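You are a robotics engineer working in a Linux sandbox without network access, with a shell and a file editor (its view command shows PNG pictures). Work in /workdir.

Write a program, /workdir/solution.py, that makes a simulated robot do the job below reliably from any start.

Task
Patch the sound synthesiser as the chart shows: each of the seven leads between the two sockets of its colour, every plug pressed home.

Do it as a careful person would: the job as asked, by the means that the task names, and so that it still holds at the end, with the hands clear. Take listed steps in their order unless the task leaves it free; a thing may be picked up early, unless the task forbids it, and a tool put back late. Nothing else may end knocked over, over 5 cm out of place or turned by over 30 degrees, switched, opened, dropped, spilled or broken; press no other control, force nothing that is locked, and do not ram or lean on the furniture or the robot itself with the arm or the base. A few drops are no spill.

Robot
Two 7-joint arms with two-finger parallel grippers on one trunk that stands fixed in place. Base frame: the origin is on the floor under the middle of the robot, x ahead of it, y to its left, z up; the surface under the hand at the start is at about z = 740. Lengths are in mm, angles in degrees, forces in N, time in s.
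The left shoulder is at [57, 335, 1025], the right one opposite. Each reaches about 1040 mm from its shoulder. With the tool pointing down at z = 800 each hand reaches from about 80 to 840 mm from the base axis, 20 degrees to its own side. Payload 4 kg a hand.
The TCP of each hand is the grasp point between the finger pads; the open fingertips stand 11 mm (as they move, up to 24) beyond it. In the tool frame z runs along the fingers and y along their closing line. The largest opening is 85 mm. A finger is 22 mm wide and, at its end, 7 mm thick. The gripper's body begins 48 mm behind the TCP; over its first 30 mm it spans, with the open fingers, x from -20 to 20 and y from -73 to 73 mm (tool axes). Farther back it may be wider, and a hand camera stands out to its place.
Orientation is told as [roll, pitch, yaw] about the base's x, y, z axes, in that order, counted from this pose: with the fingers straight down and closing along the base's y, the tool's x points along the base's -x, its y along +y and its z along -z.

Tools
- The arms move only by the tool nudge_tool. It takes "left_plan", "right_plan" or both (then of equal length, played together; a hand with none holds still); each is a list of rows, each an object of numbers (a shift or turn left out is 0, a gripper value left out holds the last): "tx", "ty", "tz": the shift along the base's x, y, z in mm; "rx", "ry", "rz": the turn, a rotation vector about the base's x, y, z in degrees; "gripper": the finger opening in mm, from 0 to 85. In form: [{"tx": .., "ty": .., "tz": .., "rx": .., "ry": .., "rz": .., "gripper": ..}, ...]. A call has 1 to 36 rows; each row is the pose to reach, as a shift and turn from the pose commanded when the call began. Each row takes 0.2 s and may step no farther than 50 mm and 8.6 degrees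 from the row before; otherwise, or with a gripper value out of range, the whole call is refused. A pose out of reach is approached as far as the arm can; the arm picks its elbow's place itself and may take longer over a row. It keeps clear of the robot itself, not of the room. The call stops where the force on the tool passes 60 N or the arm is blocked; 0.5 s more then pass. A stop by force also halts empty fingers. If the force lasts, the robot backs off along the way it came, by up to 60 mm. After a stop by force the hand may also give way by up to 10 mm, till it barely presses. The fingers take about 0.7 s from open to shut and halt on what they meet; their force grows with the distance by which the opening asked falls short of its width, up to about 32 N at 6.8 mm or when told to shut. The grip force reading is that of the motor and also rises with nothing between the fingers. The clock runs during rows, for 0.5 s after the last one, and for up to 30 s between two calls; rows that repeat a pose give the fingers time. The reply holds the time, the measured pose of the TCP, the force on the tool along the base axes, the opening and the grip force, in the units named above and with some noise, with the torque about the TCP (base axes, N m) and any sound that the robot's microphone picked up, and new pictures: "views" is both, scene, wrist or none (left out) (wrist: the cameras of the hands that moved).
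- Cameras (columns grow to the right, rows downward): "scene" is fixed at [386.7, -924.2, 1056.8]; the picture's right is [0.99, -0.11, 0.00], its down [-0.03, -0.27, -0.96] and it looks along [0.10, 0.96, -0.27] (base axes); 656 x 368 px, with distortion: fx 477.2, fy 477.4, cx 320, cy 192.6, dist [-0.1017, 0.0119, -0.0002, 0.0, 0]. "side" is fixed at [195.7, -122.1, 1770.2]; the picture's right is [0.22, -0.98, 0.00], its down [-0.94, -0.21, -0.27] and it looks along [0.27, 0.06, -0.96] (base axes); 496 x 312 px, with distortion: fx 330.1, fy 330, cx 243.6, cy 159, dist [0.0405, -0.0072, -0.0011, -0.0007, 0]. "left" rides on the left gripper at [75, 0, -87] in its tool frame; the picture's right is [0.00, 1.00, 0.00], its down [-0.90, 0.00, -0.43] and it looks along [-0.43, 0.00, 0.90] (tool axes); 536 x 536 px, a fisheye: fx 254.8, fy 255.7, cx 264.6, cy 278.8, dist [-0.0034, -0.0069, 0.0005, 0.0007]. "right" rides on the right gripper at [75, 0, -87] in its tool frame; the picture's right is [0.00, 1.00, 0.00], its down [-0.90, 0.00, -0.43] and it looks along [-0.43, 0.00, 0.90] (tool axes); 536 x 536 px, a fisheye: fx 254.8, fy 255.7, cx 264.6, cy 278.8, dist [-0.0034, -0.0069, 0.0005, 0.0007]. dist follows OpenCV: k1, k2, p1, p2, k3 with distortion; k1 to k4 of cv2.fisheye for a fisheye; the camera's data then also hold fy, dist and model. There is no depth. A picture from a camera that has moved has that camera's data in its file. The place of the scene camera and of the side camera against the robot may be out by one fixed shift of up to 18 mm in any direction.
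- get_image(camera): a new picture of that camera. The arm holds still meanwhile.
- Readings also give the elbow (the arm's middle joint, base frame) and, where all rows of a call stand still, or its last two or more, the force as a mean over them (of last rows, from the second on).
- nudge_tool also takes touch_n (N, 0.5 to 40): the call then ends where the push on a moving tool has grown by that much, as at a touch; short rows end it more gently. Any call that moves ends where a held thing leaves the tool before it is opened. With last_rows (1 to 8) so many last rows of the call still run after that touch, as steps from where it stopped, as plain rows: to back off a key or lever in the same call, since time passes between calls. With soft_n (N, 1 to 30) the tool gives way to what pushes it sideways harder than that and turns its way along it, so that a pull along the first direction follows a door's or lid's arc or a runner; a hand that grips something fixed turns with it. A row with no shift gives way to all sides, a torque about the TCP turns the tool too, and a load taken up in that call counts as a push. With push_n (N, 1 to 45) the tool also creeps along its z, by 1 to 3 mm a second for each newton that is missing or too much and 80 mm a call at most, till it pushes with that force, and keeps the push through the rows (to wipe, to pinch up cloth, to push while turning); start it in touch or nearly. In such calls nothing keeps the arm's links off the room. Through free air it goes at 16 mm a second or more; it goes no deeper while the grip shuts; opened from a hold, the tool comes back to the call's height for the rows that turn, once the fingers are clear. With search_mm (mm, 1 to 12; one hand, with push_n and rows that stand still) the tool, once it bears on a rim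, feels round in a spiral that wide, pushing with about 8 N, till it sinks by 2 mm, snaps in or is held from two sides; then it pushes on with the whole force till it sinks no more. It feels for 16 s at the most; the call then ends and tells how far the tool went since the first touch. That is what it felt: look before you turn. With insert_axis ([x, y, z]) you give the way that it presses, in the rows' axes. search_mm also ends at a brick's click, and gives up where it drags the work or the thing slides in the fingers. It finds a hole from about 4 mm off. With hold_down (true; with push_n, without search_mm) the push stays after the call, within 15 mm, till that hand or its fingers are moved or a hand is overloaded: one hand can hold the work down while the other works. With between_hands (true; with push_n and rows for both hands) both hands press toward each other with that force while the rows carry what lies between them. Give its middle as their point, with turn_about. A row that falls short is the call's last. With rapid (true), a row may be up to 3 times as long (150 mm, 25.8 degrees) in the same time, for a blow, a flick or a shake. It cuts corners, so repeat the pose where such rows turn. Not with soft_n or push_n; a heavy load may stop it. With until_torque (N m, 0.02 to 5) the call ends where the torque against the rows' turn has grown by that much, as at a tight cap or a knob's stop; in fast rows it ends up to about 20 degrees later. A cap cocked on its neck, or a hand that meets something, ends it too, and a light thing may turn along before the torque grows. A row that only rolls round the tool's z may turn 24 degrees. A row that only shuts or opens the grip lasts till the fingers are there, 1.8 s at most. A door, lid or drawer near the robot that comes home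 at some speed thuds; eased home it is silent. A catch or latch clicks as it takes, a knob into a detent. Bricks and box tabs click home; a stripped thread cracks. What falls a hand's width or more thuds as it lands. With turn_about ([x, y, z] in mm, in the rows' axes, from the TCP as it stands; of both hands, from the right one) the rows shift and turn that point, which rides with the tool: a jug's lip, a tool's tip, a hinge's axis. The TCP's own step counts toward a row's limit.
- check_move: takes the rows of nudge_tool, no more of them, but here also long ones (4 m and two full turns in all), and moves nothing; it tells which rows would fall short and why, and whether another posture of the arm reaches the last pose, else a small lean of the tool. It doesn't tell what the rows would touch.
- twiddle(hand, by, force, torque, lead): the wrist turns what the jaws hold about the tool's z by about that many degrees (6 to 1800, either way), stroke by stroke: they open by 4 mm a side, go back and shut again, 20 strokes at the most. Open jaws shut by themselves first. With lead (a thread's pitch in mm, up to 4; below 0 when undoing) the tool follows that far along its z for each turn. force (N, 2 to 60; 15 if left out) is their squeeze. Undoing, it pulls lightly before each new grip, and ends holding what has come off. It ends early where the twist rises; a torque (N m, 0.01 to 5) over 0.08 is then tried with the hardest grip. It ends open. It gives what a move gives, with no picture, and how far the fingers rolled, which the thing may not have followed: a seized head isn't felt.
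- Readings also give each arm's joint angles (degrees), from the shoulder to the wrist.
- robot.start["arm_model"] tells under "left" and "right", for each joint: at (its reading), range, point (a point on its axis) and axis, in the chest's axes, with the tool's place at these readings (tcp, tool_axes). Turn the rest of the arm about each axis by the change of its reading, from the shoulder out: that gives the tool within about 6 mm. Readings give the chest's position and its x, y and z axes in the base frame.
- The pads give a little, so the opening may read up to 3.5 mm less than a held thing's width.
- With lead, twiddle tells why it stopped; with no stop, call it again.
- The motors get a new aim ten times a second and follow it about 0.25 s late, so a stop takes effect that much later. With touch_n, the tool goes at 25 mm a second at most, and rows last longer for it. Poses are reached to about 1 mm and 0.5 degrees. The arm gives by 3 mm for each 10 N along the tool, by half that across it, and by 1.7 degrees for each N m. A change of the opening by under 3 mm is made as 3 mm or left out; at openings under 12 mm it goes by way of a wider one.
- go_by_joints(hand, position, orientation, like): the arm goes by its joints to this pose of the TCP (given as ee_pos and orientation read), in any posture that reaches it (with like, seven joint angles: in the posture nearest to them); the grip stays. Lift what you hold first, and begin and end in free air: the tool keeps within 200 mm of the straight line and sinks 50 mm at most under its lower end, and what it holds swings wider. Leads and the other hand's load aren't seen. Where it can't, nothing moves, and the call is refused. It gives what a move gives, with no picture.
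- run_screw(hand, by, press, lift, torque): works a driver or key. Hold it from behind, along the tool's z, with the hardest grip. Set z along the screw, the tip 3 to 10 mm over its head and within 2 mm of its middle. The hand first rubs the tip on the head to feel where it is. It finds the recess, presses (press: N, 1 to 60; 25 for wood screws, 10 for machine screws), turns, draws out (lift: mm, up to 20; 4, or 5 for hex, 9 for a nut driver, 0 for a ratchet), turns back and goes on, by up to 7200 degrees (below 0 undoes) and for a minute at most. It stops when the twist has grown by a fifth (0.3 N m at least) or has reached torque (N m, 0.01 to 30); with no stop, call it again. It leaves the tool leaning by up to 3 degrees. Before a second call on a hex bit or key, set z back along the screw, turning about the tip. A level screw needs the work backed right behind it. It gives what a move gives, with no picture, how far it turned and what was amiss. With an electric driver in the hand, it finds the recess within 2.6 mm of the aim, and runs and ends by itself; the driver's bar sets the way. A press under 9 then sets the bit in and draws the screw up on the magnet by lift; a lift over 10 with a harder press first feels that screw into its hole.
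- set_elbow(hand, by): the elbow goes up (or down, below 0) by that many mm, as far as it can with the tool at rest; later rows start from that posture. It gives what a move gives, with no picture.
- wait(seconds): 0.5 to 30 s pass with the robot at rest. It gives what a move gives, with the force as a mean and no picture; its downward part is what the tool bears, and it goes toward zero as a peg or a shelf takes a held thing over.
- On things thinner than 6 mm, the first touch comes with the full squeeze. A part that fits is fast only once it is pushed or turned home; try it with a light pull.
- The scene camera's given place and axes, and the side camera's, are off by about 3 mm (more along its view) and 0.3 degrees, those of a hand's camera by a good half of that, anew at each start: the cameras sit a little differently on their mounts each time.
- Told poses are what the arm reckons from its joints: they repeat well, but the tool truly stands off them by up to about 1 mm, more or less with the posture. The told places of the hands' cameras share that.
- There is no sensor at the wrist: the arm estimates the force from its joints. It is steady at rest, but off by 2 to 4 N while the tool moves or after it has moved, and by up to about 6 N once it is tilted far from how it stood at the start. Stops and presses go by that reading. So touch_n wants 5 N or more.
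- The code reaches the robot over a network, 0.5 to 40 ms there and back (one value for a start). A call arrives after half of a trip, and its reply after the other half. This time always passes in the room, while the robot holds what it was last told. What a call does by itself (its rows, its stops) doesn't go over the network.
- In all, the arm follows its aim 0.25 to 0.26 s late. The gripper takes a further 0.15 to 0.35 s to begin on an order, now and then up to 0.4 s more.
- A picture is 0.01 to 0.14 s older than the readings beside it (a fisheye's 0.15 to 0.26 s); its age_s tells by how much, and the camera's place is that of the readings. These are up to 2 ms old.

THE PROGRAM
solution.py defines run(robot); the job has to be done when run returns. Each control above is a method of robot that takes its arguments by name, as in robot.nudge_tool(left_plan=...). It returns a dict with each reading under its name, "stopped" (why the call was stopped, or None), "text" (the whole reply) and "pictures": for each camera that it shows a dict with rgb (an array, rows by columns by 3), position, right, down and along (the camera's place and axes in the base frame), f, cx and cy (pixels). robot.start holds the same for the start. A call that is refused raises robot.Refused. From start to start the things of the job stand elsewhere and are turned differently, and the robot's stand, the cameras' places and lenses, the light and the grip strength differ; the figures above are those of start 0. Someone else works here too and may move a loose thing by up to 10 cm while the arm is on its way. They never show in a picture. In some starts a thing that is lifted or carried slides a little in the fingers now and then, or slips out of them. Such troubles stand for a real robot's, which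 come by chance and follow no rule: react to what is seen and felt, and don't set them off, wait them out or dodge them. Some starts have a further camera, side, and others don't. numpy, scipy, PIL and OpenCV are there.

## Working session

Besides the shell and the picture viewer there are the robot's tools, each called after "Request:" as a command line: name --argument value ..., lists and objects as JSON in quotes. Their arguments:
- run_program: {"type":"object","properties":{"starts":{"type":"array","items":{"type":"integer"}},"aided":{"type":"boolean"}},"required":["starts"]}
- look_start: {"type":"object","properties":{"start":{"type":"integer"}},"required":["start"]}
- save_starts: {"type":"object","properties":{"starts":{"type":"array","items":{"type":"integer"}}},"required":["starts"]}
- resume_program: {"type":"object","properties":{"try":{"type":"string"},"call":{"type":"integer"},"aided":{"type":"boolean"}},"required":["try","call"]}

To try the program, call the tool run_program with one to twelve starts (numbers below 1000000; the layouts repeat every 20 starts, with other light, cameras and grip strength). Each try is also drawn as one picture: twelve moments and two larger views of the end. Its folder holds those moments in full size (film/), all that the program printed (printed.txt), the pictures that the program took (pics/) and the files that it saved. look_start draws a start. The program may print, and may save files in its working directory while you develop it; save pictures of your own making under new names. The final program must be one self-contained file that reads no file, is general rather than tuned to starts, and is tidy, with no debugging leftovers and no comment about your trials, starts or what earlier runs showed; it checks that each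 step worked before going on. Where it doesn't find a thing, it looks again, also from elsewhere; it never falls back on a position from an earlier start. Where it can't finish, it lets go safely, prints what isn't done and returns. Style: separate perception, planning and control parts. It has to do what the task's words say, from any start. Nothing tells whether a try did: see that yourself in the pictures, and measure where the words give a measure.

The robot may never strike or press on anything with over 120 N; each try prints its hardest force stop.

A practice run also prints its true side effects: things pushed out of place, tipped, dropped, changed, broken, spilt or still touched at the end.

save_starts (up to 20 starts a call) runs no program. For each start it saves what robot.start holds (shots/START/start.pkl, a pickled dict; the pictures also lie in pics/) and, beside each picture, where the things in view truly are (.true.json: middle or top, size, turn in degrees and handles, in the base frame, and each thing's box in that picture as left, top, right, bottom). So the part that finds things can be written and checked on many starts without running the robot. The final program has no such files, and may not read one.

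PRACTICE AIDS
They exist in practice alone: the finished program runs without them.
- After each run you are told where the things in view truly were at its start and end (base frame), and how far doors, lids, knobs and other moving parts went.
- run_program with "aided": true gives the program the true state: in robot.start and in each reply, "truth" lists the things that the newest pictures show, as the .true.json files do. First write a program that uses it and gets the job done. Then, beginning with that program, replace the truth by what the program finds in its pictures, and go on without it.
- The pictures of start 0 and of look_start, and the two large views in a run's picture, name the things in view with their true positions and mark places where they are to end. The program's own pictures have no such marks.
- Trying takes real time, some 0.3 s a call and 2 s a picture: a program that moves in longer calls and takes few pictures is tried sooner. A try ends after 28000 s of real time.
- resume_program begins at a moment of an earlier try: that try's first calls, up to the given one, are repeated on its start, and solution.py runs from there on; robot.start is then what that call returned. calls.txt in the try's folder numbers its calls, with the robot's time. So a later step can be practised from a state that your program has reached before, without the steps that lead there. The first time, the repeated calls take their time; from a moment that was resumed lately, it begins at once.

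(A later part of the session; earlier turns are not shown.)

```bash
cd /workdir && cat src/e_plugs.py
```

```text
# ======================================================================================
# Perception: plugs
# ======================================================================================

def _outline():
    """Points of a plug's outline: distance behind the shoulder, radius, angle round the axis."""
    flanks = [(t, BARREL_RADIUS) for t in (1.5, 6.0, 10.5, 15.0, 19.5, 23.5)] + [(29.0, 3.5), (33.0, 2.6)]
    return np.array([(t, r, side) for t, r in flanks for side in (-1.0, 1.0)])


LYING_MATCH, HANGING_MATCH, HELD_MATCH, SEATED_MATCH = 0.77, 0.6, 0.45, 0.55
OUTLINE = _outline()
RIM_ANGLES = np.radians([38.0, 58.0, 122.0, 142.0])
STEP_ANGLES = np.radians([28.0, 152.0])


def outline_match(view, colour, shoulders, axes, blur=1.2):
    """How well plugs at these places (one a row) match the picture; about 1 for a clear match."""
    sight = shoulders - BARREL / 2 * axes - view.position
    reach = np.linalg.norm(sight, axis=1, keepdims=True)
    sight = sight / reach
    across = unit(np.cross(axes, sight))
    lengthwise = np.cross(sight, across)
    depthwise = np.cross(across, axes) * np.where((axes * sight).sum(axis=1, keepdims=True) > 0, -1.0, 1.0)
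    shoulders, axes, across, lengthwise, depthwise = (v[:, None] for v in (shoulders, axes, across, lengthwise, depthwise))
    gap = (blur * reach / view.focal[0])[:, None]

    def rim(angles, way):
        return BARREL_RADIUS * (np.cos(angles)[:, None] * across + way * np.sin(angles)[:, None] * depthwise)

    behind, radius, side = (OUTLINE[:, k, None] for k in range(3))
    edges = np.concatenate([shoulders - behind * axes + radius * side * across,
                            shoulders + rim(RIM_ANGLES, 1.0),
                            shoulders - (BARREL - 0.5) * axes + rim(STEP_ANGLES, -1.0)], axis=1)
    outward = np.concatenate([side * across,
                              np.repeat(lengthwise, len(RIM_ANGLES), axis=1),
                              unit(np.sign(np.cos(STEP_ANGLES))[:, None] * across - lengthwise)], axis=1)
    weights = np.r_[np.ones(len(OUTLINE)), np.full(len(RIM_ANGLES), 1.5), np.ones(len(STEP_ANGLES))]
    inner, outer = view.project(edges - gap * outward), view.project(edges + gap * outward)
    like = likeness(view, colour)
    coloured = pick(like, inner) - pick(like, outer)
    sharp = np.tanh(np.linalg.norm(pick(view.log, inner) - pick(view.log, outer), axis=-1) / 0.6)
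    filled = view.sample(like, shoulders - np.array([[3.0], [9.0], [15.0], [21.0], [28.0], [35.0]]) * axes)

    pin = shoulders + np.array([[5.0], [8.0], [11.0]]) * axes
    metal = view.sample(view.log, pin)
    pin_shows = np.minimum(*[np.linalg.norm(metal - view.sample(view.log, pin + s * (PIN_RADIUS + 1.5 * gap) * across), axis=-1)
                             for s in (-1.0, 1.0)])
    beside_pin = view.sample(like, np.concatenate([pin + s * 4.0 * across for s in (-1.0, 1.0)], axis=1))
    return ((0.45 * coloured + 0.3 * sharp) @ weights / weights.sum() + 0.3 * filled.mean(axis=1)
            + 0.08 * np.tanh(pin_shows / 0.4).mean(axis=1) - 0.15 * beside_pin.mean(axis=1))


def blobs(view, colour, points, size, count):
    """Indices into a grid of points where the colour is thickest, the thickest first."""
    like = view.sample(likeness(view, colour), points) * view.sees(points)
    thick = cv2.GaussianBlur(like, (0, 0), 0.6 * size) - cv2.GaussianBlur(like, (0, 0), 2.2 * size)
    peaks = np.argwhere((thick == ndimage.maximum_filter(thick, int(3 * size) | 1)) & (thick > 0.1))
    return [tuple(index) for index in peaks[np.argsort(-thick[tuple(peaks.T)])][:count]]


def _lying(params):
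    """Shoulders and axes of plugs on the table, for rows of (x, y, yaw) of the barrel's middle."""
    yaw = np.radians(params[:, 2])
    axes = np.stack([np.cos(yaw), np.sin(yaw), np.zeros_like(yaw)], axis=1)
    middles = np.c_[params[:, :2], np.full(len(params), TABLE_Z + BARREL_RADIUS)]
    return middles + BARREL / 2 * axes, axes


def lying_plugs(view, colour, around, reach):
    """Plugs of a colour that lie on the table near a point, the clearest first."""
    step = 2.0
    grid = level_grid(around, reach, reach, step, TABLE_Z + BARREL_RADIUS)
    nudges = np.array([(along * heading(yaw)[0], along * heading(yaw)[1], yaw)
                       for yaw in range(0, 360, 12) for along in (-6, -3, 0, 3, 6, 9)], float)
    found = []
    for index in blobs(view, colour, grid, BARREL_RADIUS / step, 14):
        trials = np.r_[grid[index][:2], 0.0] + nudges
        rough = outline_match(view, colour, *_lying(trials), blur=2.0)
        fits = []
        for half in (trials[:, 2] < 180, trials[:, 2] >= 180):
            start = trials[half][np.argmax(rough[half])]
            fits.append(climb(lambda params: outline_match(view, colour, *_lying(params)), start, [1.5, 1.5, 5.0], rounds=3))
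        best, score = max(fits, key=lambda fit: fit[1])
        shoulders, axes = _lying(best[None])
        plug = Plug(shoulders[0], axes[0], score)
        sideways = 12.0 * np.cross(Z, plug.axis)
        flanks = np.array([plug.at(behind) for behind in np.linspace(-10.0, 36.0, 12)])
        if score > LYING_MATCH and woodenness(view, np.array([flanks + sideways, flanks - sideways])) > 0.3:
            found.append(plug)
    found.sort(key=lambda plug: -plug.score)
    return [plug for k, plug in enumerate(found)
            if all(np.linalg.norm(plug.middle - better.middle) > 10.0 for better in found[:k])]


def clutter_beside(view, colour, plug):
    """How much of other leads lies where the fingers would come down on a lying plug."""
    sideways = np.cross(Z, plug.axis)
    points = np.array([plug.at(behind) + offset * sideways - 3.0 * Z
                       for behind in np.arange(0.0, 27.0, 2.0) for offset in np.arange(-18.0, 18.1, 2.0)])
    others = np.max([view.sample(likeness(view, name), points) for name in TINTS if name != colour], axis=0)
    return float((others > 0.5).mean())


def _hanging(params):
    """Shoulders and axes of hanging plugs, for rows of the barrel's middle and two leans."""
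    axes = unit(np.c_[np.tan(np.radians(params[:, 3:5])), -np.ones(len(params))])
    return params[:, :3] + BARREL / 2 * axes, axes


def _fit_hanging(views, colour, start):
    def score(params, blur):
        match = np.mean([outline_match(view, colour, *_hanging(params), blur) for view in views], axis=0)
        return match - 0.00006 * (params[:, 3:] ** 2).sum(axis=1)

    best, _ = climb(lambda params: score(params, 2.2), start, [3.0, 3.0, 3.0, 6.0, 6.0], rounds=2)
    best, value = climb(lambda params: score(params, 1.2), best, [1.0, 1.0, 1.0, 2.5, 2.5], rounds=3)
    shoulders, axes = _hanging(best[None])
    return Plug(shoulders[0], axes[0], value)


def hanging_plug(views, colour, around, reach):
    """The plug that hangs near a point, as all these views have it; None if there is none."""
    view, step = views[-1], 2.0
    sight = unit(around - view.position)
    across = unit(np.cross(sight, Z))
    flat = level_grid((0.0, 0.0), reach, reach, step, 0.0)
    screen = around + flat[..., :1] * across + flat[..., 1:2] * np.cross(across, sight)
    offsets = np.array([(depth, rise, lean) for depth in np.arange(-reach, reach + 1, 4.0)
                        for rise in (-9, -6, -3, 0, 3, 6) for lean in (-16, -8, 0, 8, 16)], float)
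    starts = []
    for index in blobs(view, colour, screen, BARREL_RADIUS / step, 12):
        middles = screen[index] + offsets[:, :1] * unit(screen[index] - view.position) + offsets[:, 1:2] * Z
        trials = np.c_[middles, offsets[:, 2:] * across[:2]]
        values = np.mean([outline_match(v, colour, *_hanging(trials), 2.0) for v in views], axis=0)
        values -= 0.08 * (np.linalg.norm(middles - around, axis=1) / reach) ** 2
        starts.append((values.max(), trials[np.argmax(values)]))
    starts.sort(key=lambda start: -start[0])
    fits = [_fit_hanging(views, colour, start) for _, start in starts[:3]]
    best = max(fits, key=lambda plug: plug.score, default=None)
    return best if best and best.score > HANGING_MATCH else None


def held_plug(own, colour, guess, other=None):
    """A plug's place in the tool's frame, from the hand's own camera and, if given, the other's.

    The pads keep the plug in the tool's middle plane. The own camera lies in that plane and
    can't tell depth, so without the other view the guess is kept along the line of sight.
    """
    tool = own.tool
    sight = unit((guess.middle - tool.local(own.position)) * [1.0, 0.0, 1.0])
    crosswise = np.cross(Y, sight)
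    firmness = np.array([0.0002, 0.0003, 0.0001, 0.01, 0.006] if other else [0.0004, 0.02, 0.0012, 0.01, 1.0])

    def plugs(params):
        slant = np.radians(grip_slant(guess) + params[:, 2])
        axes = np.stack([np.sin(slant), np.zeros_like(slant), np.cos(slant)], axis=1)
        middles = guess.middle * [1.0, 0.0, 1.0] + params[:, :1] * crosswise + params[:, 1:2] * sight + params[:, 3:4] * Y
        return middles + BARREL / 2 * axes, axes

    def score(params, blur):
        shoulders, axes = plugs(params)
        shoulders, axes = tool.world(shoulders), axes @ tool.R.T
        match = outline_match(own, colour, shoulders, axes, blur)
        if other:
            match = match + outline_match(other, colour, shoulders + params[:, 4:] * Z, axes, blur)
        return match - (params ** 2) @ firmness

    spans = (range(-12, 13, 2), range(-8, 9, 2), range(-24, 25, 4)) if other else (range(-12, 13), [0], range(-12, 13, 4))
    trials = np.array(list(itertools.product(*spans, [0], [0])), float)
    start = trials[np.argmax(score(trials, 1.8))]
    best, _ = climb(lambda params: score(params, 1.2), start, [0.8, 1.0, 2.0, 0.4, 0.8], rounds=4)
    shoulders, axes = plugs(best[None])
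    return Plug(shoulders[0], axes[0], float(outline_match(own, colour, tool.world(shoulders), axes @ tool.R.T)[0]))


def grip_slant(plug):
    """The angle from the tool's z to a held plug's pin, towards the camera."""
    return float(np.degrees(np.arctan2(plug.axis[0], plug.axis[2])))


def standing_plug(view, colour, panel, socket):
    """How far a plug's shoulder stands above its socket, and how well such a plug matches."""
    rows = np.array(list(itertools.product(np.arange(-1.0, 13.0, 0.5), (-3, 0, 3), (-3, 0, 3))), float)
    axes = unit(np.c_[np.tan(np.radians(rows[:, 1:])), -np.ones(len(rows))])
    shoulders = panel.world(socket_place(socket)) - rows[:, :1] * axes
    values = outline_match(view, colour, shoulders, axes)
    return float(rows[np.argmax(values), 0]), float(values.max())
```

```bash
cd /workdir && cat src/f_plan.py
```

```text
# ======================================================================================
# Planning
# ======================================================================================

GRIP_SLANT = 35.0
UPRIGHT_GRIP = Plug(np.array([9.35, 0.0, 32.5]),
                    np.array([np.sin(np.radians(GRIP_SLANT)), 0.0, np.cos(np.radians(GRIP_SLANT))]))
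WIDE, HANDOVER_OPENING, SOCKET_OPENING, TABLE_OPENING = 85.0, 44.0, 26.0, 21.0
SAFE_Z, HANG_Z, CARRY_Z = 900.0, 880.0, 900.0


def _gripper_cloud():
    """Points on the outside of the nearly shut gripper and its wrist, in the tool's frame."""
    boxes = [((-11, 11), (14, 21), (24, 8, -6)), ((-14, 14), (20, 41), (-20,)), ((-20, 0, 20), (30, 64), (-48, -78)),
             ((65, 95), (0, 24), (-80, -118)), ((-55,), (0, 35), (-85, -125))]
    points = [(x, side * y, z) for xs, ys, zs in boxes for x in xs for y in ys for z in zs for side in (-1, 1)]
    points += [52.0 * heading(degrees) + z * Z for degrees in range(0, 360, 45) for z in (-130, -190, -250, -310)]
    return np.unique(np.array(points, float), axis=0)


GRIPPER_CLOUD = _gripper_cloud()


def box_distance(frame, low, high, points):
    """Distance from each point to a box in a frame; below 0 inside it."""
    local = frame.local(points)
    outside = np.maximum(np.asarray(low) - local, local - np.asarray(high))
    return np.linalg.norm(np.maximum(outside, 0.0), axis=-1) + np.minimum(outside.max(axis=-1), 0.0)


@dataclass
class Room:
    """What is known of the things on the table."""
    panel: Pose = None
    chart: Pose = None
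    lying: dict = field(default_factory=dict)
    seated: dict = field(default_factory=dict)

    @property
    def table_z(self):
        return self.panel.p[2] - PANEL_HEIGHT

    def socket(self, socket):
        return self.panel.world(socket_place(socket))

    def clearance(self, pose, ignore=None):
        """How far a gripper at this pose stays from the case, the chart and the seated plugs."""
        points = pose.world(GRIPPER_CLOUD)
        gaps = [box_distance(self.panel, (CASE_FRONT, -CASE_HALF_WIDTH, -PANEL_HEIGHT),
                             (CASE_BACK, CASE_HALF_WIDTH, 2.0), points).min()]
        if self.chart:
            gaps.append(box_distance(self.chart, (-CHART_HALF_WIDTH, 0.0, -150.0),
                                     (CHART_HALF_WIDTH, CHART_LENGTH, 4.0), points).min())
        for socket in self.seated.keys() - {ignore}:
            place = socket_place(socket)
            gaps.append(box_distance(self.panel, place - (5, 5, 0), place + (5, 5, 55), points).min())
        return float(min(gaps))


class Reach:
    """Where an arm can put its wrist."""

    def __init__(self, model, chest):
        joints = np.array(model["point"], float)
        self.shoulder = joints[1] + chest
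        self.farthest = np.linalg.norm(joints[3] - joints[1]) + np.linalg.norm(joints[5] - joints[3]) - 14.0
        self.nearest = 275.0
        self.wrist = -np.linalg.norm(joints[5] - np.array(model["tcp"], float)) * Z

    def excess(self, pose):
        distance = np.linalg.norm(pose.world(self.wrist) - self.shoulder)
        return max(distance - self.farthest, self.nearest - distance)

    def leaned(self, pose, most=40.0):
        """The pose, leaned about the fingertips just enough to come within reach."""
        pivot = pose.world(FINGER_TIP * Z)
        axis = np.cross(Z, self.shoulder - pivot)
        for degrees in sorted(np.arange(-most, most + 1.0, 2.0), key=abs):
            leaning = placing(FINGER_TIP * Z, pivot, turn(axis, degrees) @ pose.R)
            if self.excess(leaning) <= 0.0:
                return leaning
        return pose


def tool_yaw(hand, R):
    """The tool's yaw, within the turn that the hand's last joint can follow."""
    return SIDE[hand] * ((SIDE[hand] * (bearing(R[:, 1]) - 90.0) + 110.0) % 360.0 - 110.0)


def between(hand, start, end, share):
    """A pose on the way between two, yawing the way round that the wrist allows."""
    first, last = tool_yaw(hand, start.R), tool_yaw(hand, end.R)
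    level = Pose(start.p, turn(Z, -first) @ start.R).blend(Pose(end.p, turn(Z, -last) @ end.R), share)
    return Pose(level.p, turn(Z, first + share * (last - first)) @ level.R)


def patch_order(patch):
    """The colours in an order that fills each column from the back, away from the hand."""
    left, order = dict(patch), []

    def hindered(colour):
        return sum(column == other_column and row > other_row for column, row in left[colour]
                   for other, sockets in left.items() if other != colour for other_column, other_row in sockets)

    while left:
        order.append(min(left, key=hindered))
        del left[order[-1]]
    return order


def park_pose(hand):
    return Pose(np.array([390.0, SIDE[hand] * 290.0, 1020.0]), attitude(0.0, -20.0))


def survey_poses(room, hand):
    """Poses from which the hand's camera looks down on its half of the table."""
    side, middle = SIDE[hand], room.panel.p
    places = [(-10.0, 290.0, 200.0), (-80.0, 110.0, 190.0), (110.0, 330.0, 230.0), (-90.0, 400.0, 220.0)]
    return [Pose(middle + (x, side * y, z), TOOL_DOWN) for x, y, z in places]


def chart_view(room, hand, attempt):
    side = SIDE[hand]
    return Pose(room.panel.world((-40.0 - 20.0 * attempt, side * 50.0 * attempt, 290.0 + 10.0 * attempt)),
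                attitude(bearing(room.panel.R[:, 0]) - side * 8.0 * attempt, -40.0))


@dataclass
class Pick:
    hand: str
    plug: Plug
    pose: Pose
    merit: float


def table_grasps(room, reach, hand, plug):
    """Grasps from above on a lying plug's barrel, with their merits."""
    side = SIDE[hand]
    for half_turn in (0.0, 180.0):
        yaw = (side * bearing(plug.axis) + half_turn + 35.0) % 360.0 - 35.0
        if yaw > 215.0:
            continue
        pose = placing((FINGER_TIP - 4.0) * Z, plug.at(14.0), attitude(side * yaw, 0.0))
        pose = reach.leaned(pose, most=20.0)
        tips = pose.world([(x, y, FINGER_TIP) for x in (-11.0, 11.0) for y in (-12.0, 12.0)])
        pose = pose.shifted((room.table_z + 1.0 - tips[:, 2].min()) * Z)
        room_to_spare = min(room.clearance(pose.backed(back)) for back in (0.0, 40.0, 80.0))
        if reach.excess(pose) <= 2.0 and room_to_spare > 2.0:
            yield pose, min(room_to_spare, 20.0) - 0.6 * angle_between(pose.R[:, 2], -Z) - 0.02 * abs(yaw - 60.0)


def choose_pick(room, reaches, plugs, penalties, hands=HANDS):
    picks = [Pick(hand, plug, pose, merit - penalty - 0.1 * max(0.0, -SIDE[hand] * plug.middle[1] + 40.0))
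             for plug, penalty in zip(plugs, penalties) for hand in hands
             for pose, merit in table_grasps(room, reaches[hand], hand, plug)]
    return max(picks, key=lambda choice: choice.merit, default=None)


def look_down_pose(room, reach, hand, grasp):
    """A pose that has the camera over a grasp's plug and its neighbours."""
    for ahead in (45.0, 20.0, 0.0, -30.0):
        pose = reach.leaned(grasp.backed(130.0).shifted(ahead * heading(tool_yaw(hand, grasp.R))))
        if room.clearance(pose) > 25.0:
            break
    return pose


def upright(grip, shoulder, yaw):
    """The tool pose that has a held plug's shoulder at a place, with its pin straight down."""
    return placing(grip.shoulder, shoulder, attitude(yaw, -float(np.clip(grip_slant(grip), 15.0, 50.0))))


def fit_to_insert(grip):
    """Whether a plug held like this can go home before the pads meet the panel, and is held firmly."""
    corner = np.array([FINGER_HALF_WIDTH, 0.0, FINGER_TIP])
    barrel = np.array([grip.at(behind) for behind in np.arange(0.5, BARREL, 1.0)])
    in_pads = ((np.abs(barrel[:, 0]) < FINGER_HALF_WIDTH) & (barrel[:, 2] < FINGER_TIP)).sum()
    return 22.0 < grip_slant(grip) < 44.0 and (grip.shoulder - corner) @ grip.axis > 2.0 and in_pads >= 8


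def hang_spot(room, receiver):
    """Where a free plug should hang for a hand, so that bare table lies behind it in the pictures."""
    return np.array([np.clip(room.panel.p[0] - 90.0, 400.0, 480.0),
                     np.clip(room.panel.p[1] - SIDE[receiver] * 170.0, -290.0, 290.0), HANG_Z])


def hang_pose(holder, grip, spot):
    """The holder's pose that lets the lead's free plug hang at a spot."""
    yaw = -SIDE[holder] * 20.0
    R = attitude(yaw, -8.0 if abs(grip_slant(grip)) < 60.0 else -25.0)
    cord = -R @ grip.axis
    rising = (1.0 + cord[2]) / 2
    hanging = 70.0 * rising ** 0.7 * unit(cord * [1.0, 1.0, 0.0]) - (CORD_LENGTH - 48.0 * rising ** 1.3) * Z
    return placing(grip.at(BARREL + RELIEF), spot + (BARREL + RELIEF) * Z - hanging, R)


def side_look(receiver, shoulder, attempt=0):
    """A pose for the first look at a hanging plug, well off the way the hand will come."""
    yaw = -SIDE[receiver] * (72.0 - 14.0 * attempt)
    return upright(UPRIGHT_GRIP, shoulder - (110.0 + 30.0 * attempt) * heading(yaw) + 50.0 * Z, yaw)


def air_grasp(receiver, plug):
    """The tool pose that takes a hanging plug in the upright grip."""
    yaw = -SIDE[receiver] * 25.0
    lean = np.clip(np.degrees(np.arctan2(plug.axis @ heading(yaw), -plug.axis[2])), -14.0, 14.0)
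    R = attitude(yaw, -GRIP_SLANT - lean)
    return placing(UPRIGHT_GRIP.middle, plug.middle, R)


def gauging_poses(grips, hand, middle):
    """Poses of both hands in which the other's camera sees this hand's plug from the side."""
    return {each: upright(grips[each] or UPRIGHT_GRIP,
                          middle + (0.0, SIDE[each] * 52.0, 0.0 if each == hand else 28.0), -SIDE[each] * 50.0)
            for each in HANDS}


def socket_yaw(room, hand, grip, socket):
    """The yaw from which the hand best keeps off the plugs around a socket."""
    def merit(swing):
        pose = upright(grip, room.socket(socket), bearing(room.panel.R[:, 0]) - SIDE[hand] * swing)
        return min(room.clearance(pose.shifted(20.0 * Z), socket), 12.0) - 0.1 * abs(swing - 18.0)

    return bearing(room.panel.R[:, 0]) - SIDE[hand] * max((18.0, 8.0, 28.0, 0.0, 38.0, -15.0, -28.0), key=merit)


def waiting_pose(room, hand, grip, socket):
    """Where a hand holds its plug while the other puts the lead's other plug into this socket."""
    place = room.socket(socket) + (-30.0, SIDE[hand] * 130.0, 0.0)
    return upright(grip, np.r_[place[:2], CARRY_Z - 10.0], -SIDE[hand] * 30.0)


def inspection_pose(room, hand):
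    yaw = bearing(room.panel.R[:, 0]) - SIDE[hand] * 20.0
    return Pose(room.panel.world((-60.0, SIDE[hand] * 105.0, 150.0)), attitude(yaw, -22.0))


def _way_round(room, reach, hand, start, end):
    """Three poses to pass through between two others, over the seated plugs and clear of the chart."""
    def lifted(pose):
        return pose if pose.p[2] >= SAFE_Z else reach.leaned(pose.shifted((SAFE_Z - pose.p[2]) * Z))

    if np.linalg.norm((end.p - start.p)[:2]) < 15.0:
        return start, between(hand, start, end, 0.5), end
    wanted = min(15.0, room.clearance(lifted(start)) - 2.0, room.clearance(lifted(end)) - 2.0)
    stops = [lifted(start), lifted(end)]
    for back in (0.0, 60.0, 120.0, 180.0):
        corner = between(hand, *stops, 0.5)
        corner = Pose(np.array([corner.p[0] - back, corner.p[1], corner.p[2]]), corner.R)
        way = [between(hand, a, b, share) for a, b in ((stops[0], corner), (corner, stops[1])) for share in (0.2, 0.4, 0.6, 0.8, 1.0)]
        if min(room.clearance(pose) for pose in way) >= wanted:
            break
    return stops[0], corner, stops[1]


def hand_gap(left, right):
    return float(np.linalg.norm(left.world(GRIPPER_CLOUD)[:, None] - right.world(GRIPPER_CLOUD), axis=2).min())


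def route(room, reaches, starts, ends):
    """Legs that take the hands to their ends, clear of the room and of each other."""
    ways = {hand: _way_round(room, reaches[hand], hand, starts[hand], ends[hand]) if hand in ends else (starts[hand],) * 3
            for hand in HANDS}
    legs = [{hand: ways[hand][k] for hand in HANDS} for k in range(3)]
    wanted = min(60.0, hand_gap(**legs[0]) - 2.0, hand_gap(**legs[2]) - 2.0)
    passing = [{hand: between(hand, a[hand], b[hand], share) for hand in HANDS}
               for a, b in (legs[:2], legs[1:]) for share in (0.25, 0.5, 0.75, 1.0)]
    if min(hand_gap(**poses) for poses in passing) < wanted:
        spread = max(0.0, 215.0 - (legs[1]["left"].p[1] - legs[1]["right"].p[1])) / len(ends)
        legs[1] = {hand: pose.shifted(SIDE[hand] * spread * Y) for hand, pose in legs[1].items()}
    return [{hand: leg[hand] for hand in ends} for leg in legs] + [ends]
```

```bash
cd /workdir && cat src/g_control.py dev/debug.py dev/two.py
```

```text
# ======================================================================================
# Control
# ======================================================================================

ROW_MM, ROW_DEGREES, MOST_ROWS = 46.0, 8.0, 34
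ARM_GIVE = 0.45


class Setback(Exception):
    """A step didn't work; the job takes stock and goes on from there."""


class Arms:
    """Both arms with their grippers and cameras."""

    def __init__(self, robot):
        self.robot, self.state = robot, robot.start
        self.mounts = dict.fromkeys(HANDS, CAMERA_IN_TOOL)

    def pose(self, hand):
        turned = Rotation.from_euler("xyz", self.state[hand + "_orientation"], degrees=True).as_matrix()
        return Pose(np.array(self.state[hand + "_ee_pos"], float), turned @ TOOL_DOWN)

    def poses(self):
        return {hand: self.pose(hand) for hand in HANDS}

    def width(self, hand):
        return float(self.state[hand + "_width"])

    def lift_force(self, hand):
        return float(self.state[hand + "_contact_force"][2])

    def view(self, hand, picture):
        return View(picture, self.pose(hand), self.width(hand), self.mounts[hand])

    def look(self, hand):
        return self.view(hand, self.robot.get_image(camera=hand)["pictures"][hand])

    def wait(self, seconds):
        self.state = self.robot.wait(seconds=seconds)

    def _nudge(self, plans, **options):
        try:
            self.state = self.robot.nudge_tool(**{hand + "_plan": rows for hand, rows in plans.items()}, **options)
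        except self.robot.Refused as refusal:
            raise Setback(f"a move was refused: {refusal}") from refusal
        return self.state

    def _rows(self, hand, poses, opening):
        start, rows = self.pose(hand), []
        for pose in poses:
            spin = Rotation.from_matrix(pose.R @ start.R.T).as_rotvec(degrees=True)
            rows.append(dict(zip(("tx", "ty", "tz", "rx", "ry", "rz"), map(float, np.r_[pose.p - start.p, spin]))))
            if opening is not None:
                rows[-1]["gripper"] = opening
        return rows

    def _steps(self, legs, step):
        """The poses of the moving hands, row by row."""
        now = {hand: self.pose(hand) for hand in HANDS if any(hand in leg for leg in legs)}
        steps = []
        for leg in legs:
            goal, size = {**now, **leg}, 0.0
            for hand in now:
                way = [between(hand, now[hand], goal[hand], share) for share in np.linspace(0.0, 1.0, 5)]
                distance, angle = np.max([a.gap(b) for a, b in zip(way, way[1:])], axis=0)
                size = max(size, 4 * distance / step, 4 * angle / ROW_DEGREES)
            count = int(np.ceil(size - 1e-6))
            steps += [{hand: between(hand, now[hand], goal[hand], (k + 1) / count) for hand in now} for k in range(count)]
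            now = goal
        return steps or [now]

    def move(self, legs, openings=None, step=ROW_MM, rest=0, touch=None):
        """Take the hands through the legs' poses. Gives whether a touch ended the move."""
        steps = self._steps(legs, step)
        steps += steps[-1:] * rest
        options = {} if touch is None else {"touch_n": touch}
        while steps:
            starts = self.poses()
            batch = list(itertools.takewhile(lambda poses: all(starts[hand].gap(pose)[1] < 165.0 for hand, pose in poses.items()),
                                             steps[:MOST_ROWS]))
            steps = steps[len(batch):]
            reply = self._nudge({hand: self._rows(hand, [poses[hand] for poses in batch], (openings or {}).get(hand))
                                 for hand in batch[0]}, **options)
            if reply["stopped"] and touch is not None:
                return True
            if reply["stopped"]:
                raise Setback(reply["stopped"])
            for hand, pose in batch[-1].items():
                distance, angle = self.pose(hand).gap(pose)
                if touch is None and (distance > 20.0 or angle > 5.0):
                    raise Setback(f"the {hand} hand fell short by {distance:.0f} mm and {angle:.0f} degrees")
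        return False

    def settle(self, hand, pose, tolerance=0.5):
        """Bring a hand to a nearby pose as closely as the arm allows."""
        for _ in range(3):
            self.move([{hand: pose}], step=12.0)
            if np.linalg.norm((self.pose(hand).p - pose.p)[:2]) < tolerance:
                break

    def grip(self, hand, opening):
        self._nudge({hand: [{"gripper": opening}]})
        return self.width(hand)

    def press(self, hand, force, search=None):
        """Push straight down, then take the load off again. Gives the pose reached and whether it snapped."""
        options = {"search_mm": search} if search else {}
        reply = self._nudge({hand: [{}] * (3 if search else 10)}, push_n=force, insert_axis=[0.0, 0.0, -1.0], **options)
        reached, snapped = self.pose(hand), "snap" in str(reply.get("heard"))
        if self.lift_force(hand) > 6.0:
            self._nudge({hand: [{"tz": ARM_GIVE * self.lift_force(hand)}]})
        return reached, snapped


# ---- development only ----
import pickle as _pk, functools as _ft, traceback as _tb
np.set_printoptions(precision=1,suppress=True,linewidth=200)
_LOG=[]; _S={}
class _Proxy:
    def __init__(s,r): s.r=r; s.start=r.start; s.Refused=r.Refused; _LOG.append(('start',{},r.start)); _S['o']=r.start
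    def __getattr__(s,n):
        f=getattr(s.r,n)
        def g(**k):
            o=f(**k); _LOG.append((n,k,o))
            if 'truth' in o: _S['truth']=o['truth']
            if 'left_ee_pos' in o:
                _S['o']=o
                if o.get('heard') or (o['stopped'] and 'as much as was asked' not in o['stopped']): _p('  !',o.get('heard'),(o['stopped'] or '')[:150])
            return o
        return g
def _p(*a): print(f"[{len(_LOG)-1}|{_S['o']['time']:.0f}]",*a)
def _tr(colour,pt):
    t=[x for x in _S.get('truth',[]) if x['name']==colour+' plug']
    if not t: return ''
    x=min(t,key=lambda x:np.linalg.norm(np.array(x['centre'])-pt)); return f"err {pt-np.array(x['centre'])} tilt {x['tilt']}"
def _wrapfn(name,show):
    f=globals()[name]
    def g(*a,**k):
        r=f(*a,**k); _p('  ',name,show(r,*a,**k)); return r
    globals()[name]=g
_wrapfn('hanging_plug',lambda r,views,c,around,reach:r and f"{len(views)} {r.score:.2f} off {r.shoulder-around} tilt {angle_between(r.axis,-Z):.0f} "+_tr(c,r.at(10)))
_wrapfn('held_plug',lambda r,own,c,g,other=None:f"{'2' if other else '1'} {r.score:.2f} {g.shoulder} {grip_slant(g):.1f} -> {r.shoulder} {grip_slant(r):.1f} tilt {angle_between(own.tool.R@r.axis,-Z):.1f} "+_tr(c,own.tool.world(r.at(10))))
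_wrapfn('standing_plug',lambda r,v,c,p,s:f"{c} {s} h {r[0]} m {r[1]:.2f}")
_wrapfn('read_chart',lambda r,*a:f"{r} {a[1].p}")
def _wrapm(cls,name,show=None):
    f=getattr(cls,name)
    def g(s,*a,**k):
        if not show: _p(name,*[x for x in a if isinstance(x,(str,tuple,list))])
        r=f(s,*a,**k)
        if show: _p('  ',name,show(s,r,*a,**k))
        return r
    setattr(cls,name,g)
for _n in 'survey pick_up hand_over gauge put_down plug_in unplug inspect face_socket'.split(): _wrapm(Job,_n)
_wrapm(Job,'close_on',lambda s,r,h,p:f"{h} w {s.arms.width(h)} f {s.arms.state[h+'_grasp_force']} {s.grips[h].shoulder} {grip_slant(s.grips[h]):.0f} at {p.middle}")
def _aim(s,r,c,h,so): _S['mouth']=r; return f"{r-s.room.socket(so)}"
_wrapm(Job,'aim',_aim)
def _ent(s,r,c,h,so,yaw):
    t=s.arms.pose(h); d=(t.p-r[0].p)@turn(Z,yaw); _S['level']=r[0]; return f"fwd/left/z {d} F {s.arms.state[h+'_contact_force']} search {r[1]} "+_tr(c,t.world(s.grips[h].at(10)))
_wrapm(Job,'enter',_ent)
_wrapm(Arms,'press',lambda s,r,h,f,search=None:f"{f} {r[0].p-_S['level'].p} {r[1]}")
_run=run
def run(robot):
    try: _run(_Proxy(robot))
    except Exception: print(_tb.format_exc())
    finally:
        for n,k,o in _LOG:
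            for p in o.get('pictures',{}).values(): p['rgb']=cv2.imencode('.png',np.asarray(p['rgb']))[1]
        _pk.dump(_LOG,open('log.pkl','wb'))
_po=patch_order
def patch_order(p): return _po(p)[:2]
def _do(self):
    self.find_synthesiser(); self.study_chart(); self.survey(list(self.patch))
    for c in patch_order(self.patch): self.patch_lead(c)
    self.inspect()
Job.do=_do
MOST_STEPS=9
```

```bash
cd /workdir && cat src/h_job.py
```

```text
# ======================================================================================
# The job
# ======================================================================================

MOST_STEPS = 30
HOME_HEIGHT = 2.5
ENTERED, STANDING = 2.5, 6.5


class Job:
    """Takes stock of hands and sockets, and does the next thing that a lead needs."""

    def __init__(self, robot):
        self.arms, self.room = Arms(robot), Room()
        chest = np.array(robot.start["chest position"], float)
        self.reaches = {hand: Reach(robot.start["arm_model"][hand], chest) for hand in HANDS}
        self.grips = dict.fromkeys(HANDS)
        self.gauged, self.makeshift = set(), set()
        self.patch = {}

    def go(self, ends, then=(), **options):
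        self.arms.move(route(self.room, self.reaches, self.arms.poses(), ends) + list(then), **options)

    # ---- Looking round ----

    def find_synthesiser(self):
        arms = self.arms
        pictures = {hand: arms.robot.start["pictures"][hand] for hand in HANDS}
        for hand in HANDS:
            arms.mounts[hand] = camera_mount([arms.view(hand, pictures[hand])])
        views = [arms.view(hand, pictures[hand]) for hand in HANDS]
        for x in (480.0, 600.0, 400.0, None):
            panel, quality = max((find_panel(view, (520.0, -50.0), 220.0, np.arange(-40.0, 41.0, 2.5)) for view in views),
                                 key=lambda fit: fit[1])
            if quality > 0.6:
                self.room.panel = panel
                return
            if x is not None:
                arms.move([{hand: Pose(np.array([x, SIDE[hand] * 150.0, 1040.0]), TOOL_DOWN) for hand in HANDS}], rest=1)
                views = [arms.look(hand) for hand in HANDS]
        raise Setback("the synthesiser wasn't found")

    def panel_in(self, view):
        """The panel as a view has it; the room follows if the synthesiser has been moved."""
        known = self.room.panel
        panel, quality = fit_panel(view, known)
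        if quality < 0.6:
            panel, quality = find_panel(view, known.p, 120.0, bearing(known.R[:, 0]) + np.arange(-20.0, 21.0, 2.5))
        if quality < 0.6:
            raise Setback("the panel isn't to be seen")
        if known.gap(panel)[0] > 4.0 or known.gap(panel)[1] > 1.5:
            self.room.panel = panel_pose(panel.p[0], panel.p[1], known.p[2], bearing(panel.R[:, 0]))
        return panel

    def study_chart(self):
        for attempt in range(5):
            hand = HANDS[attempt % 2]
            self.go({hand: chart_view(self.room, hand, attempt), OTHER[hand]: park_pose(OTHER[hand])}, rest=1)
            view = self.arms.look(hand)
            chart = find_chart(view, self.room.panel)
            patch = read_chart(view, chart)
            if patch:
                self.room.chart, self.patch = chart, patch
                return
        raise Setback("the chart couldn't be read")

    def survey(self, colours):
        """Look over the table, from more places if need be, till these leads are found."""
        room = self.room
        room.lying.update({colour: [] for colour in colours})
        for poses in zip(*[survey_poses(room, hand) for hand in HANDS]):
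            self.go({hand: self.reaches[hand].leaned(pose) for hand, pose in zip(HANDS, poses)},
                    openings=dict.fromkeys(HANDS, WIDE), rest=1)
            for view in map(self.arms.look, HANDS):
                for colour in colours:
                    found = lying_plugs(view, colour, view.position, 320.0)[:2]
                    if sum(plug.score for plug in found) > sum(plug.score for plug in room.lying[colour]):
                        room.lying[colour] = found
            if all(room.lying[colour] for colour in colours):
                return

    # ---- Taking plugs ----

    def close_on(self, hand, plug):
        """Shut the fingers on a plug, or open them again and report that it isn't there."""
        opening = self.arms.width(hand)
        width = self.arms.grip(hand, 0.0)
        if not 9.5 < width < 12.8:
            self.arms.grip(hand, opening)
            self.arms.move([{hand: self.arms.pose(hand).backed(60.0)}])
            raise Setback(f"the {hand} fingers shut to {width:.1f} mm, not on a plug")
        held = plug.seen_from(self.arms.pose(hand))
        self.grips[hand] = Plug(held.shoulder * [1.0, 0.0, 1.0], unit(held.axis * [1.0, 0.0, 1.0]))

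    def forget_grip(self, hand):
        self.grips[hand] = None
        self.gauged.discard(hand)
        self.makeshift.discard(hand)

    def let_go(self, hand, opening, back):
        self.arms.grip(hand, opening)
        self.forget_grip(hand)
        self.arms.move([{hand: self.arms.pose(hand).backed(back)}], step=25.0, rest=1)

    def pick_up(self, colour):
        """Take one of a lying lead's plugs from above and lift the lead off the table."""
        arms, room = self.arms, self.room
        if not room.lying.get(colour):
            self.survey([colour])
        plugs = room.lying.pop(colour)
        choice = choose_pick(room, self.reaches, plugs, [0.0] * len(plugs))
        if not choice:
            raise Setback("no plug of the lead lies within reach")
        hand, reach = choice.hand, self.reaches[choice.hand]
        self.go({hand: look_down_pose(room, reach, hand, choice.pose), OTHER[hand]: park_pose(OTHER[hand])},
                openings={hand: WIDE}, rest=1)
        view = arms.look(hand)
        plugs = lying_plugs(view, colour, choice.plug.middle, 170.0)[:2]
        choice = choose_pick(room, self.reaches, plugs, [200.0 * clutter_beside(view, colour, plug) for plug in plugs], [hand])
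        if not choice:
            raise Setback("the lead isn't where it was")
        self.go({hand: reach.leaned(choice.pose.backed(SAFE_Z - choice.pose.p[2]))}, [{hand: choice.pose.backed(40.0)}],
                openings={hand: TABLE_OPENING}, rest=1)
        plugs = lying_plugs(arms.look(hand), colour, choice.plug.middle, 16.0)[:1]
        choice = choose_pick(room, self.reaches, plugs, [0.0], [hand])
        if not choice or choice.pose.gap(arms.pose(hand))[1] > 25.0:
            raise Setback("the plug isn't where it was")
        arms.move([{hand: choice.pose.backed(13.0)}], step=15.0)
        arms.move([{hand: choice.pose}], step=3.0, touch=9.0)
        if arms.pose(hand).p[2] > choice.pose.p[2] + 4.0:
            arms.move([{hand: choice.pose.backed(60.0)}])
            raise Setback("the fingers came down on something")
        self.close_on(hand, choice.plug)
        arms.move([{hand: reach.leaned(choice.pose.shifted(height * Z))} for height in (110.0, 250.0)], step=30.0)

    def present(self, holder):
        """Let the lead hang from one hand, with the other ready to look; that one lets go of any plug."""
        receiver = OTHER[holder]
        spot = hang_spot(self.room, receiver)
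        ends = {holder: hang_pose(holder, self.grips[holder], spot)}
        if self.grips[receiver]:
            yaw = -SIDE[receiver] * 45.0
            self.go({**ends, receiver: upright(UPRIGHT_GRIP, spot - 35.0 * heading(yaw) + 55.0 * Z, yaw)})
            self.let_go(receiver, WIDE, 50.0)
        self.go({**ends, receiver: side_look(receiver, spot)}, openings={receiver: WIDE}, rest=5)
        return spot

    def hand_over(self, colour, holder):
        """Let the other hand take the plug that hangs from this one."""
        arms, receiver = self.arms, OTHER[holder]
        spot = self.present(holder)
        for attempt in range(1, 4):
            aside = arms.look(receiver)
            plug = hanging_plug([aside], colour, spot, 90.0 + 20.0 * attempt)
            if plug:
                break
            self.go({receiver: side_look(receiver, spot, attempt)}, rest=3)
        else:
            self.put_down()
            raise Setback("no plug hangs from the lead")
        rough = Plug(plug.middle - BARREL / 2 * Z, -Z)
        arms.move([{receiver: air_grasp(receiver, rough).backed(65.0).shifted(-20.0 * heading(-SIDE[receiver] * 25.0))}], rest=1)
        plug = hanging_plug([aside, arms.look(receiver)], colour, plug.middle, 40.0)
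        if not plug:
            raise Setback("the hanging plug doesn't keep still")
        grasp = air_grasp(receiver, plug)
        arms.move([{receiver: grasp.backed(45.0)}, {receiver: grasp}], openings={receiver: HANDOVER_OPENING}, step=18.0)
        self.close_on(receiver, plug)

    def gauge(self, colour, hands):
        """Measure how the plugs sit in these hands, each with the other hand's camera at its side."""
        room = self.room
        anchors = [room.socket(socket) for socket in self.patch[colour] if socket in room.seated]
        middle = anchors[0] - 45.0 * X if anchors else room.panel.p - 90.0 * X
        middle = np.array([max(middle[0], 400.0), middle[1], CARRY_Z])
        for hand in hands:
            self.go(gauging_poses(self.grips, hand, middle), rest=1)
            grip = held_plug(self.arms.look(hand), colour, self.grips[hand], self.arms.look(OTHER[hand]))
            if grip.score > HELD_MATCH:
                self.grips[hand] = grip
                self.gauged.add(hand)
            else:
                self.makeshift.add(hand)

    def put_down(self):
        """Lay whatever the hands hold on the table beside the synthesiser, and draw back."""
        for hand in HANDS:
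            if self.grips[hand] and self.grips[OTHER[hand]]:
                self.let_go(hand, WIDE, 60.0)
            elif self.grips[hand]:
                spot = self.room.panel.world((-90.0, SIDE[hand] * 250.0, 0.0))
                above = Pose(np.array([spot[0] + 60.0, spot[1], 1130.0]), attitude(0.0, -15.0))
                self.go({hand: above, OTHER[hand]: park_pose(OTHER[hand])},
                        [{hand: Pose(np.array([spot[0], spot[1], self.room.table_z + 55.0]), TOOL_DOWN)}])
                self.let_go(hand, HANDOVER_OPENING, 120.0)

    # ---- At the sockets ----

    def aim(self, colour, hand, socket):
        """Look past the held plug at its socket. Gives the socket's place as this hand's camera has it."""
        view = self.arms.look(hand)
        panel = self.panel_in(view)
        old = self.grips[hand]
        grip = held_plug(view, colour, old)
        if grip.score < HELD_MATCH or np.linalg.norm(grip.shoulder - old.shoulder) > 3.0:
            self.gauged.discard(hand)
            raise Setback("the plug has shifted in the fingers")
        return view.on_level(view.project(panel.world(socket_place(socket))), self.room.panel.p[2])

    def enter(self, colour, hand, socket, yaw):
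        """Feel the pin into its socket. A pin that lands on the panel shows where the tip truly is."""
        arms = self.arms
        for _ in range(4):
            mouth = self.aim(colour, hand, socket)
            grip = self.grips[hand]
            level = upright(grip, mouth + PIN * Z, yaw)
            arms.settle(hand, level.shifted(3.5 * Z))
            arms.move([{hand: arms.pose(hand).shifted(-15.0 * Z)}], step=1.7, touch=10.0)
            depth = level.p[2] - arms.pose(hand).p[2]
            if depth > ENTERED:
                return level, False
            tool = arms.pose(hand)
            sight = unit(grip.tip - arms.mounts[hand])
            self.grips[hand] = Plug(grip.shoulder + sight * np.clip(depth / (tool.R @ sight)[2], -5.0, 5.0), grip.axis)
            arms.move([{hand: tool.shifted(5.0 * Z)}], rest=1)
        arms.move([{hand: tool}], step=1.7, touch=6.0)
        return level, True

    def plug_in(self, colour, hand, socket):
        """Put the plug that a hand holds into a socket and press it home."""
        arms, room, other = self.arms, self.room, OTHER[hand]
        yaw = socket_yaw(room, hand, self.grips[hand], socket)
        hover = upright(self.grips[hand], room.socket(socket) + (PIN + 6.0) * Z, yaw)
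        aside = waiting_pose(room, other, self.grips[other], socket) if self.grips[other] else park_pose(other)
        self.go({hand: upright(self.grips[hand], np.r_[room.socket(socket)[:2], CARRY_Z - 15.0], yaw), other: aside})
        arms.move([{hand: hover}], step=22.0, rest=1)
        level, must_search = self.enter(colour, hand, socket, yaw)
        reached, snapped = arms.press(hand, 20.0, search=4.0 if must_search else None)
        if not snapped and level.p[2] - reached.p[2] < STANDING:
            arms.move([{hand: hover}])
            self.gauged.discard(hand)
            raise Setback("the pin didn't go into its socket")
        if not snapped:
            arms.press(hand, 26.0)
        room.seated[socket] = colour
        self.let_go(hand, SOCKET_OPENING, 50.0)
        self.see_home(hand, socket)

    def see_home(self, hand, socket):
        """From just behind a socket: check that its plug is home, and press it again if it stands proud."""
        for force in (22.0, 26.0, 30.0, None):
            height = self.plug_height(hand, socket)
            if height < HOME_HEIGHT:
                return
            if force:
                self.take_standing(hand, socket, height)
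                self.arms.press(hand, force)
                self.let_go(hand, SOCKET_OPENING, 50.0)
        raise Setback("a plug doesn't go home")

    def plug_height(self, hand, socket):
        view = self.arms.look(hand)
        height, match = standing_plug(view, self.room.seated[socket], self.panel_in(view), socket)
        if match < SEATED_MATCH:
            del self.room.seated[socket]
            raise Setback("a plug isn't in its socket")
        return height

    def face_socket(self, hand, socket):
        """Bring an empty hand to just behind the plug in a socket."""
        grasp = upright(UPRIGHT_GRIP, self.room.socket(socket), socket_yaw(self.room, hand, UPRIGHT_GRIP, socket))
        other = OTHER[hand]
        aside = waiting_pose(self.room, other, self.grips[other], socket) if self.grips[other] else park_pose(other)
        self.go({hand: grasp.backed(120.0), other: aside}, [{hand: grasp.backed(50.0)}], openings={hand: SOCKET_OPENING}, rest=1)

    def take_standing(self, hand, socket, height):
        plug = Plug(self.room.socket(socket) + height * Z, -Z)
        grasp = upright(UPRIGHT_GRIP, plug.shoulder, tool_yaw(hand, self.arms.pose(hand).R))
        self.arms.move([{hand: grasp.backed(20.0)}], step=15.0)
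        self.arms.move([{hand: grasp}], step=4.0, touch=12.0)
        self.close_on(hand, plug)

    def unplug(self, hand, socket):
        """Pull a plug out again, so that the lead can be taken afresh."""
        self.face_socket(hand, socket)
        self.take_standing(hand, socket, self.plug_height(hand, socket))
        del self.room.seated[socket]
        pose = self.arms.pose(hand)
        self.arms.move([{hand: pose.shifted(30.0 * Z)}], step=8.0)
        self.arms.move([{hand: pose.shifted((100.0 if self.grips[OTHER[hand]] else 300.0) * Z)}], step=25.0)

    # ---- Lead by lead ----

    def take_stock(self):
        """Note plugs that have slipped out of the fingers, or so far that only the cord is held."""
        for hand in HANDS:
            if self.grips[hand] and self.arms.width(hand) < 2.0:
                self.forget_grip(hand)
            elif self.grips[hand] and not 9.5 < self.arms.width(hand) < 12.8:
                self.makeshift.add(hand)

    def next_step(self, colour):
        """Do the one thing that the lead needs next."""
        self.take_stock()
        sockets = dict(zip(HANDS, sorted(self.patch[colour])))
        filled = [hand for hand in HANDS if sockets[hand] in self.room.seated]
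        holders = [hand for hand in HANDS if self.grips[hand]]
        ready = [hand for hand in holders if hand not in self.makeshift and fit_to_insert(self.grips[hand])]
        if len(ready) + len(filled) == 2:
            unsure = [hand for hand in ready if hand not in self.gauged]
            if unsure:
                self.gauge(colour, unsure)
            else:
                self.plug_in(colour, ready[0], sockets[ready[0]])
        elif filled:
            self.unplug(OTHER[holders[0]] if holders else filled[0], sockets[filled[0]])
        elif holders:
            self.hand_over(colour, (ready or holders)[0])
        else:
            self.pick_up(colour)

    def patched(self, colour):
        return all(socket in self.room.seated for socket in self.patch[colour])

    def patch_lead(self, colour):
        for _ in range(MOST_STEPS):
            if self.patched(colour):
                return
            try:
                self.next_step(colour)
            except Setback as setback:
                print(f"{colour} lead: {setback}")
        self.put_down()

    def inspect(self):
        """Look at every plug again. Gives whether all are still in and home."""
        room = self.room
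        self.go({hand: inspection_pose(room, hand) for hand in HANDS}, openings=dict.fromkeys(HANDS, WIDE), rest=1)
        views = [(view, self.panel_in(view)) for view in map(self.arms.look, HANDS)]
        all_home = True
        for socket, colour in list(room.seated.items()):
            height, match = max((standing_plug(view, colour, panel, socket) for view, panel in views), key=lambda fit: fit[1])
            if match < SEATED_MATCH or height >= HOME_HEIGHT:
                hand = "left" if socket_place(socket)[1] > 0 else "right"
                try:
                    self.face_socket(hand, socket)
                    self.see_home(hand, socket)
                except Setback as setback:
                    print(f"{colour} lead: {setback}")
                    all_home = False
        return all_home

    def do(self):
        self.find_synthesiser()
        self.study_chart()
        self.survey(list(self.patch))
        for _ in range(3):
            for colour in patch_order(self.patch):
                self.patch_lead(colour)
            if self.inspect() and all(map(self.patched, self.patch)):
                return

    def finish(self):
        if self.room.panel:
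            self.take_stock()
            self.put_down()
            self.go({hand: park_pose(hand) for hand in HANDS})


def run(robot):
    job = Job(robot)
    for stage in (job.do, job.finish):
        try:
            stage()
        except Setback as setback:
            print(f"Stopped: {setback}")
    missing = [colour for colour in TINTS if colour not in job.patch or not job.patched(colour)]
    print("Not patched: " + ", ".join(missing) if missing else "All seven leads are patched.")
```

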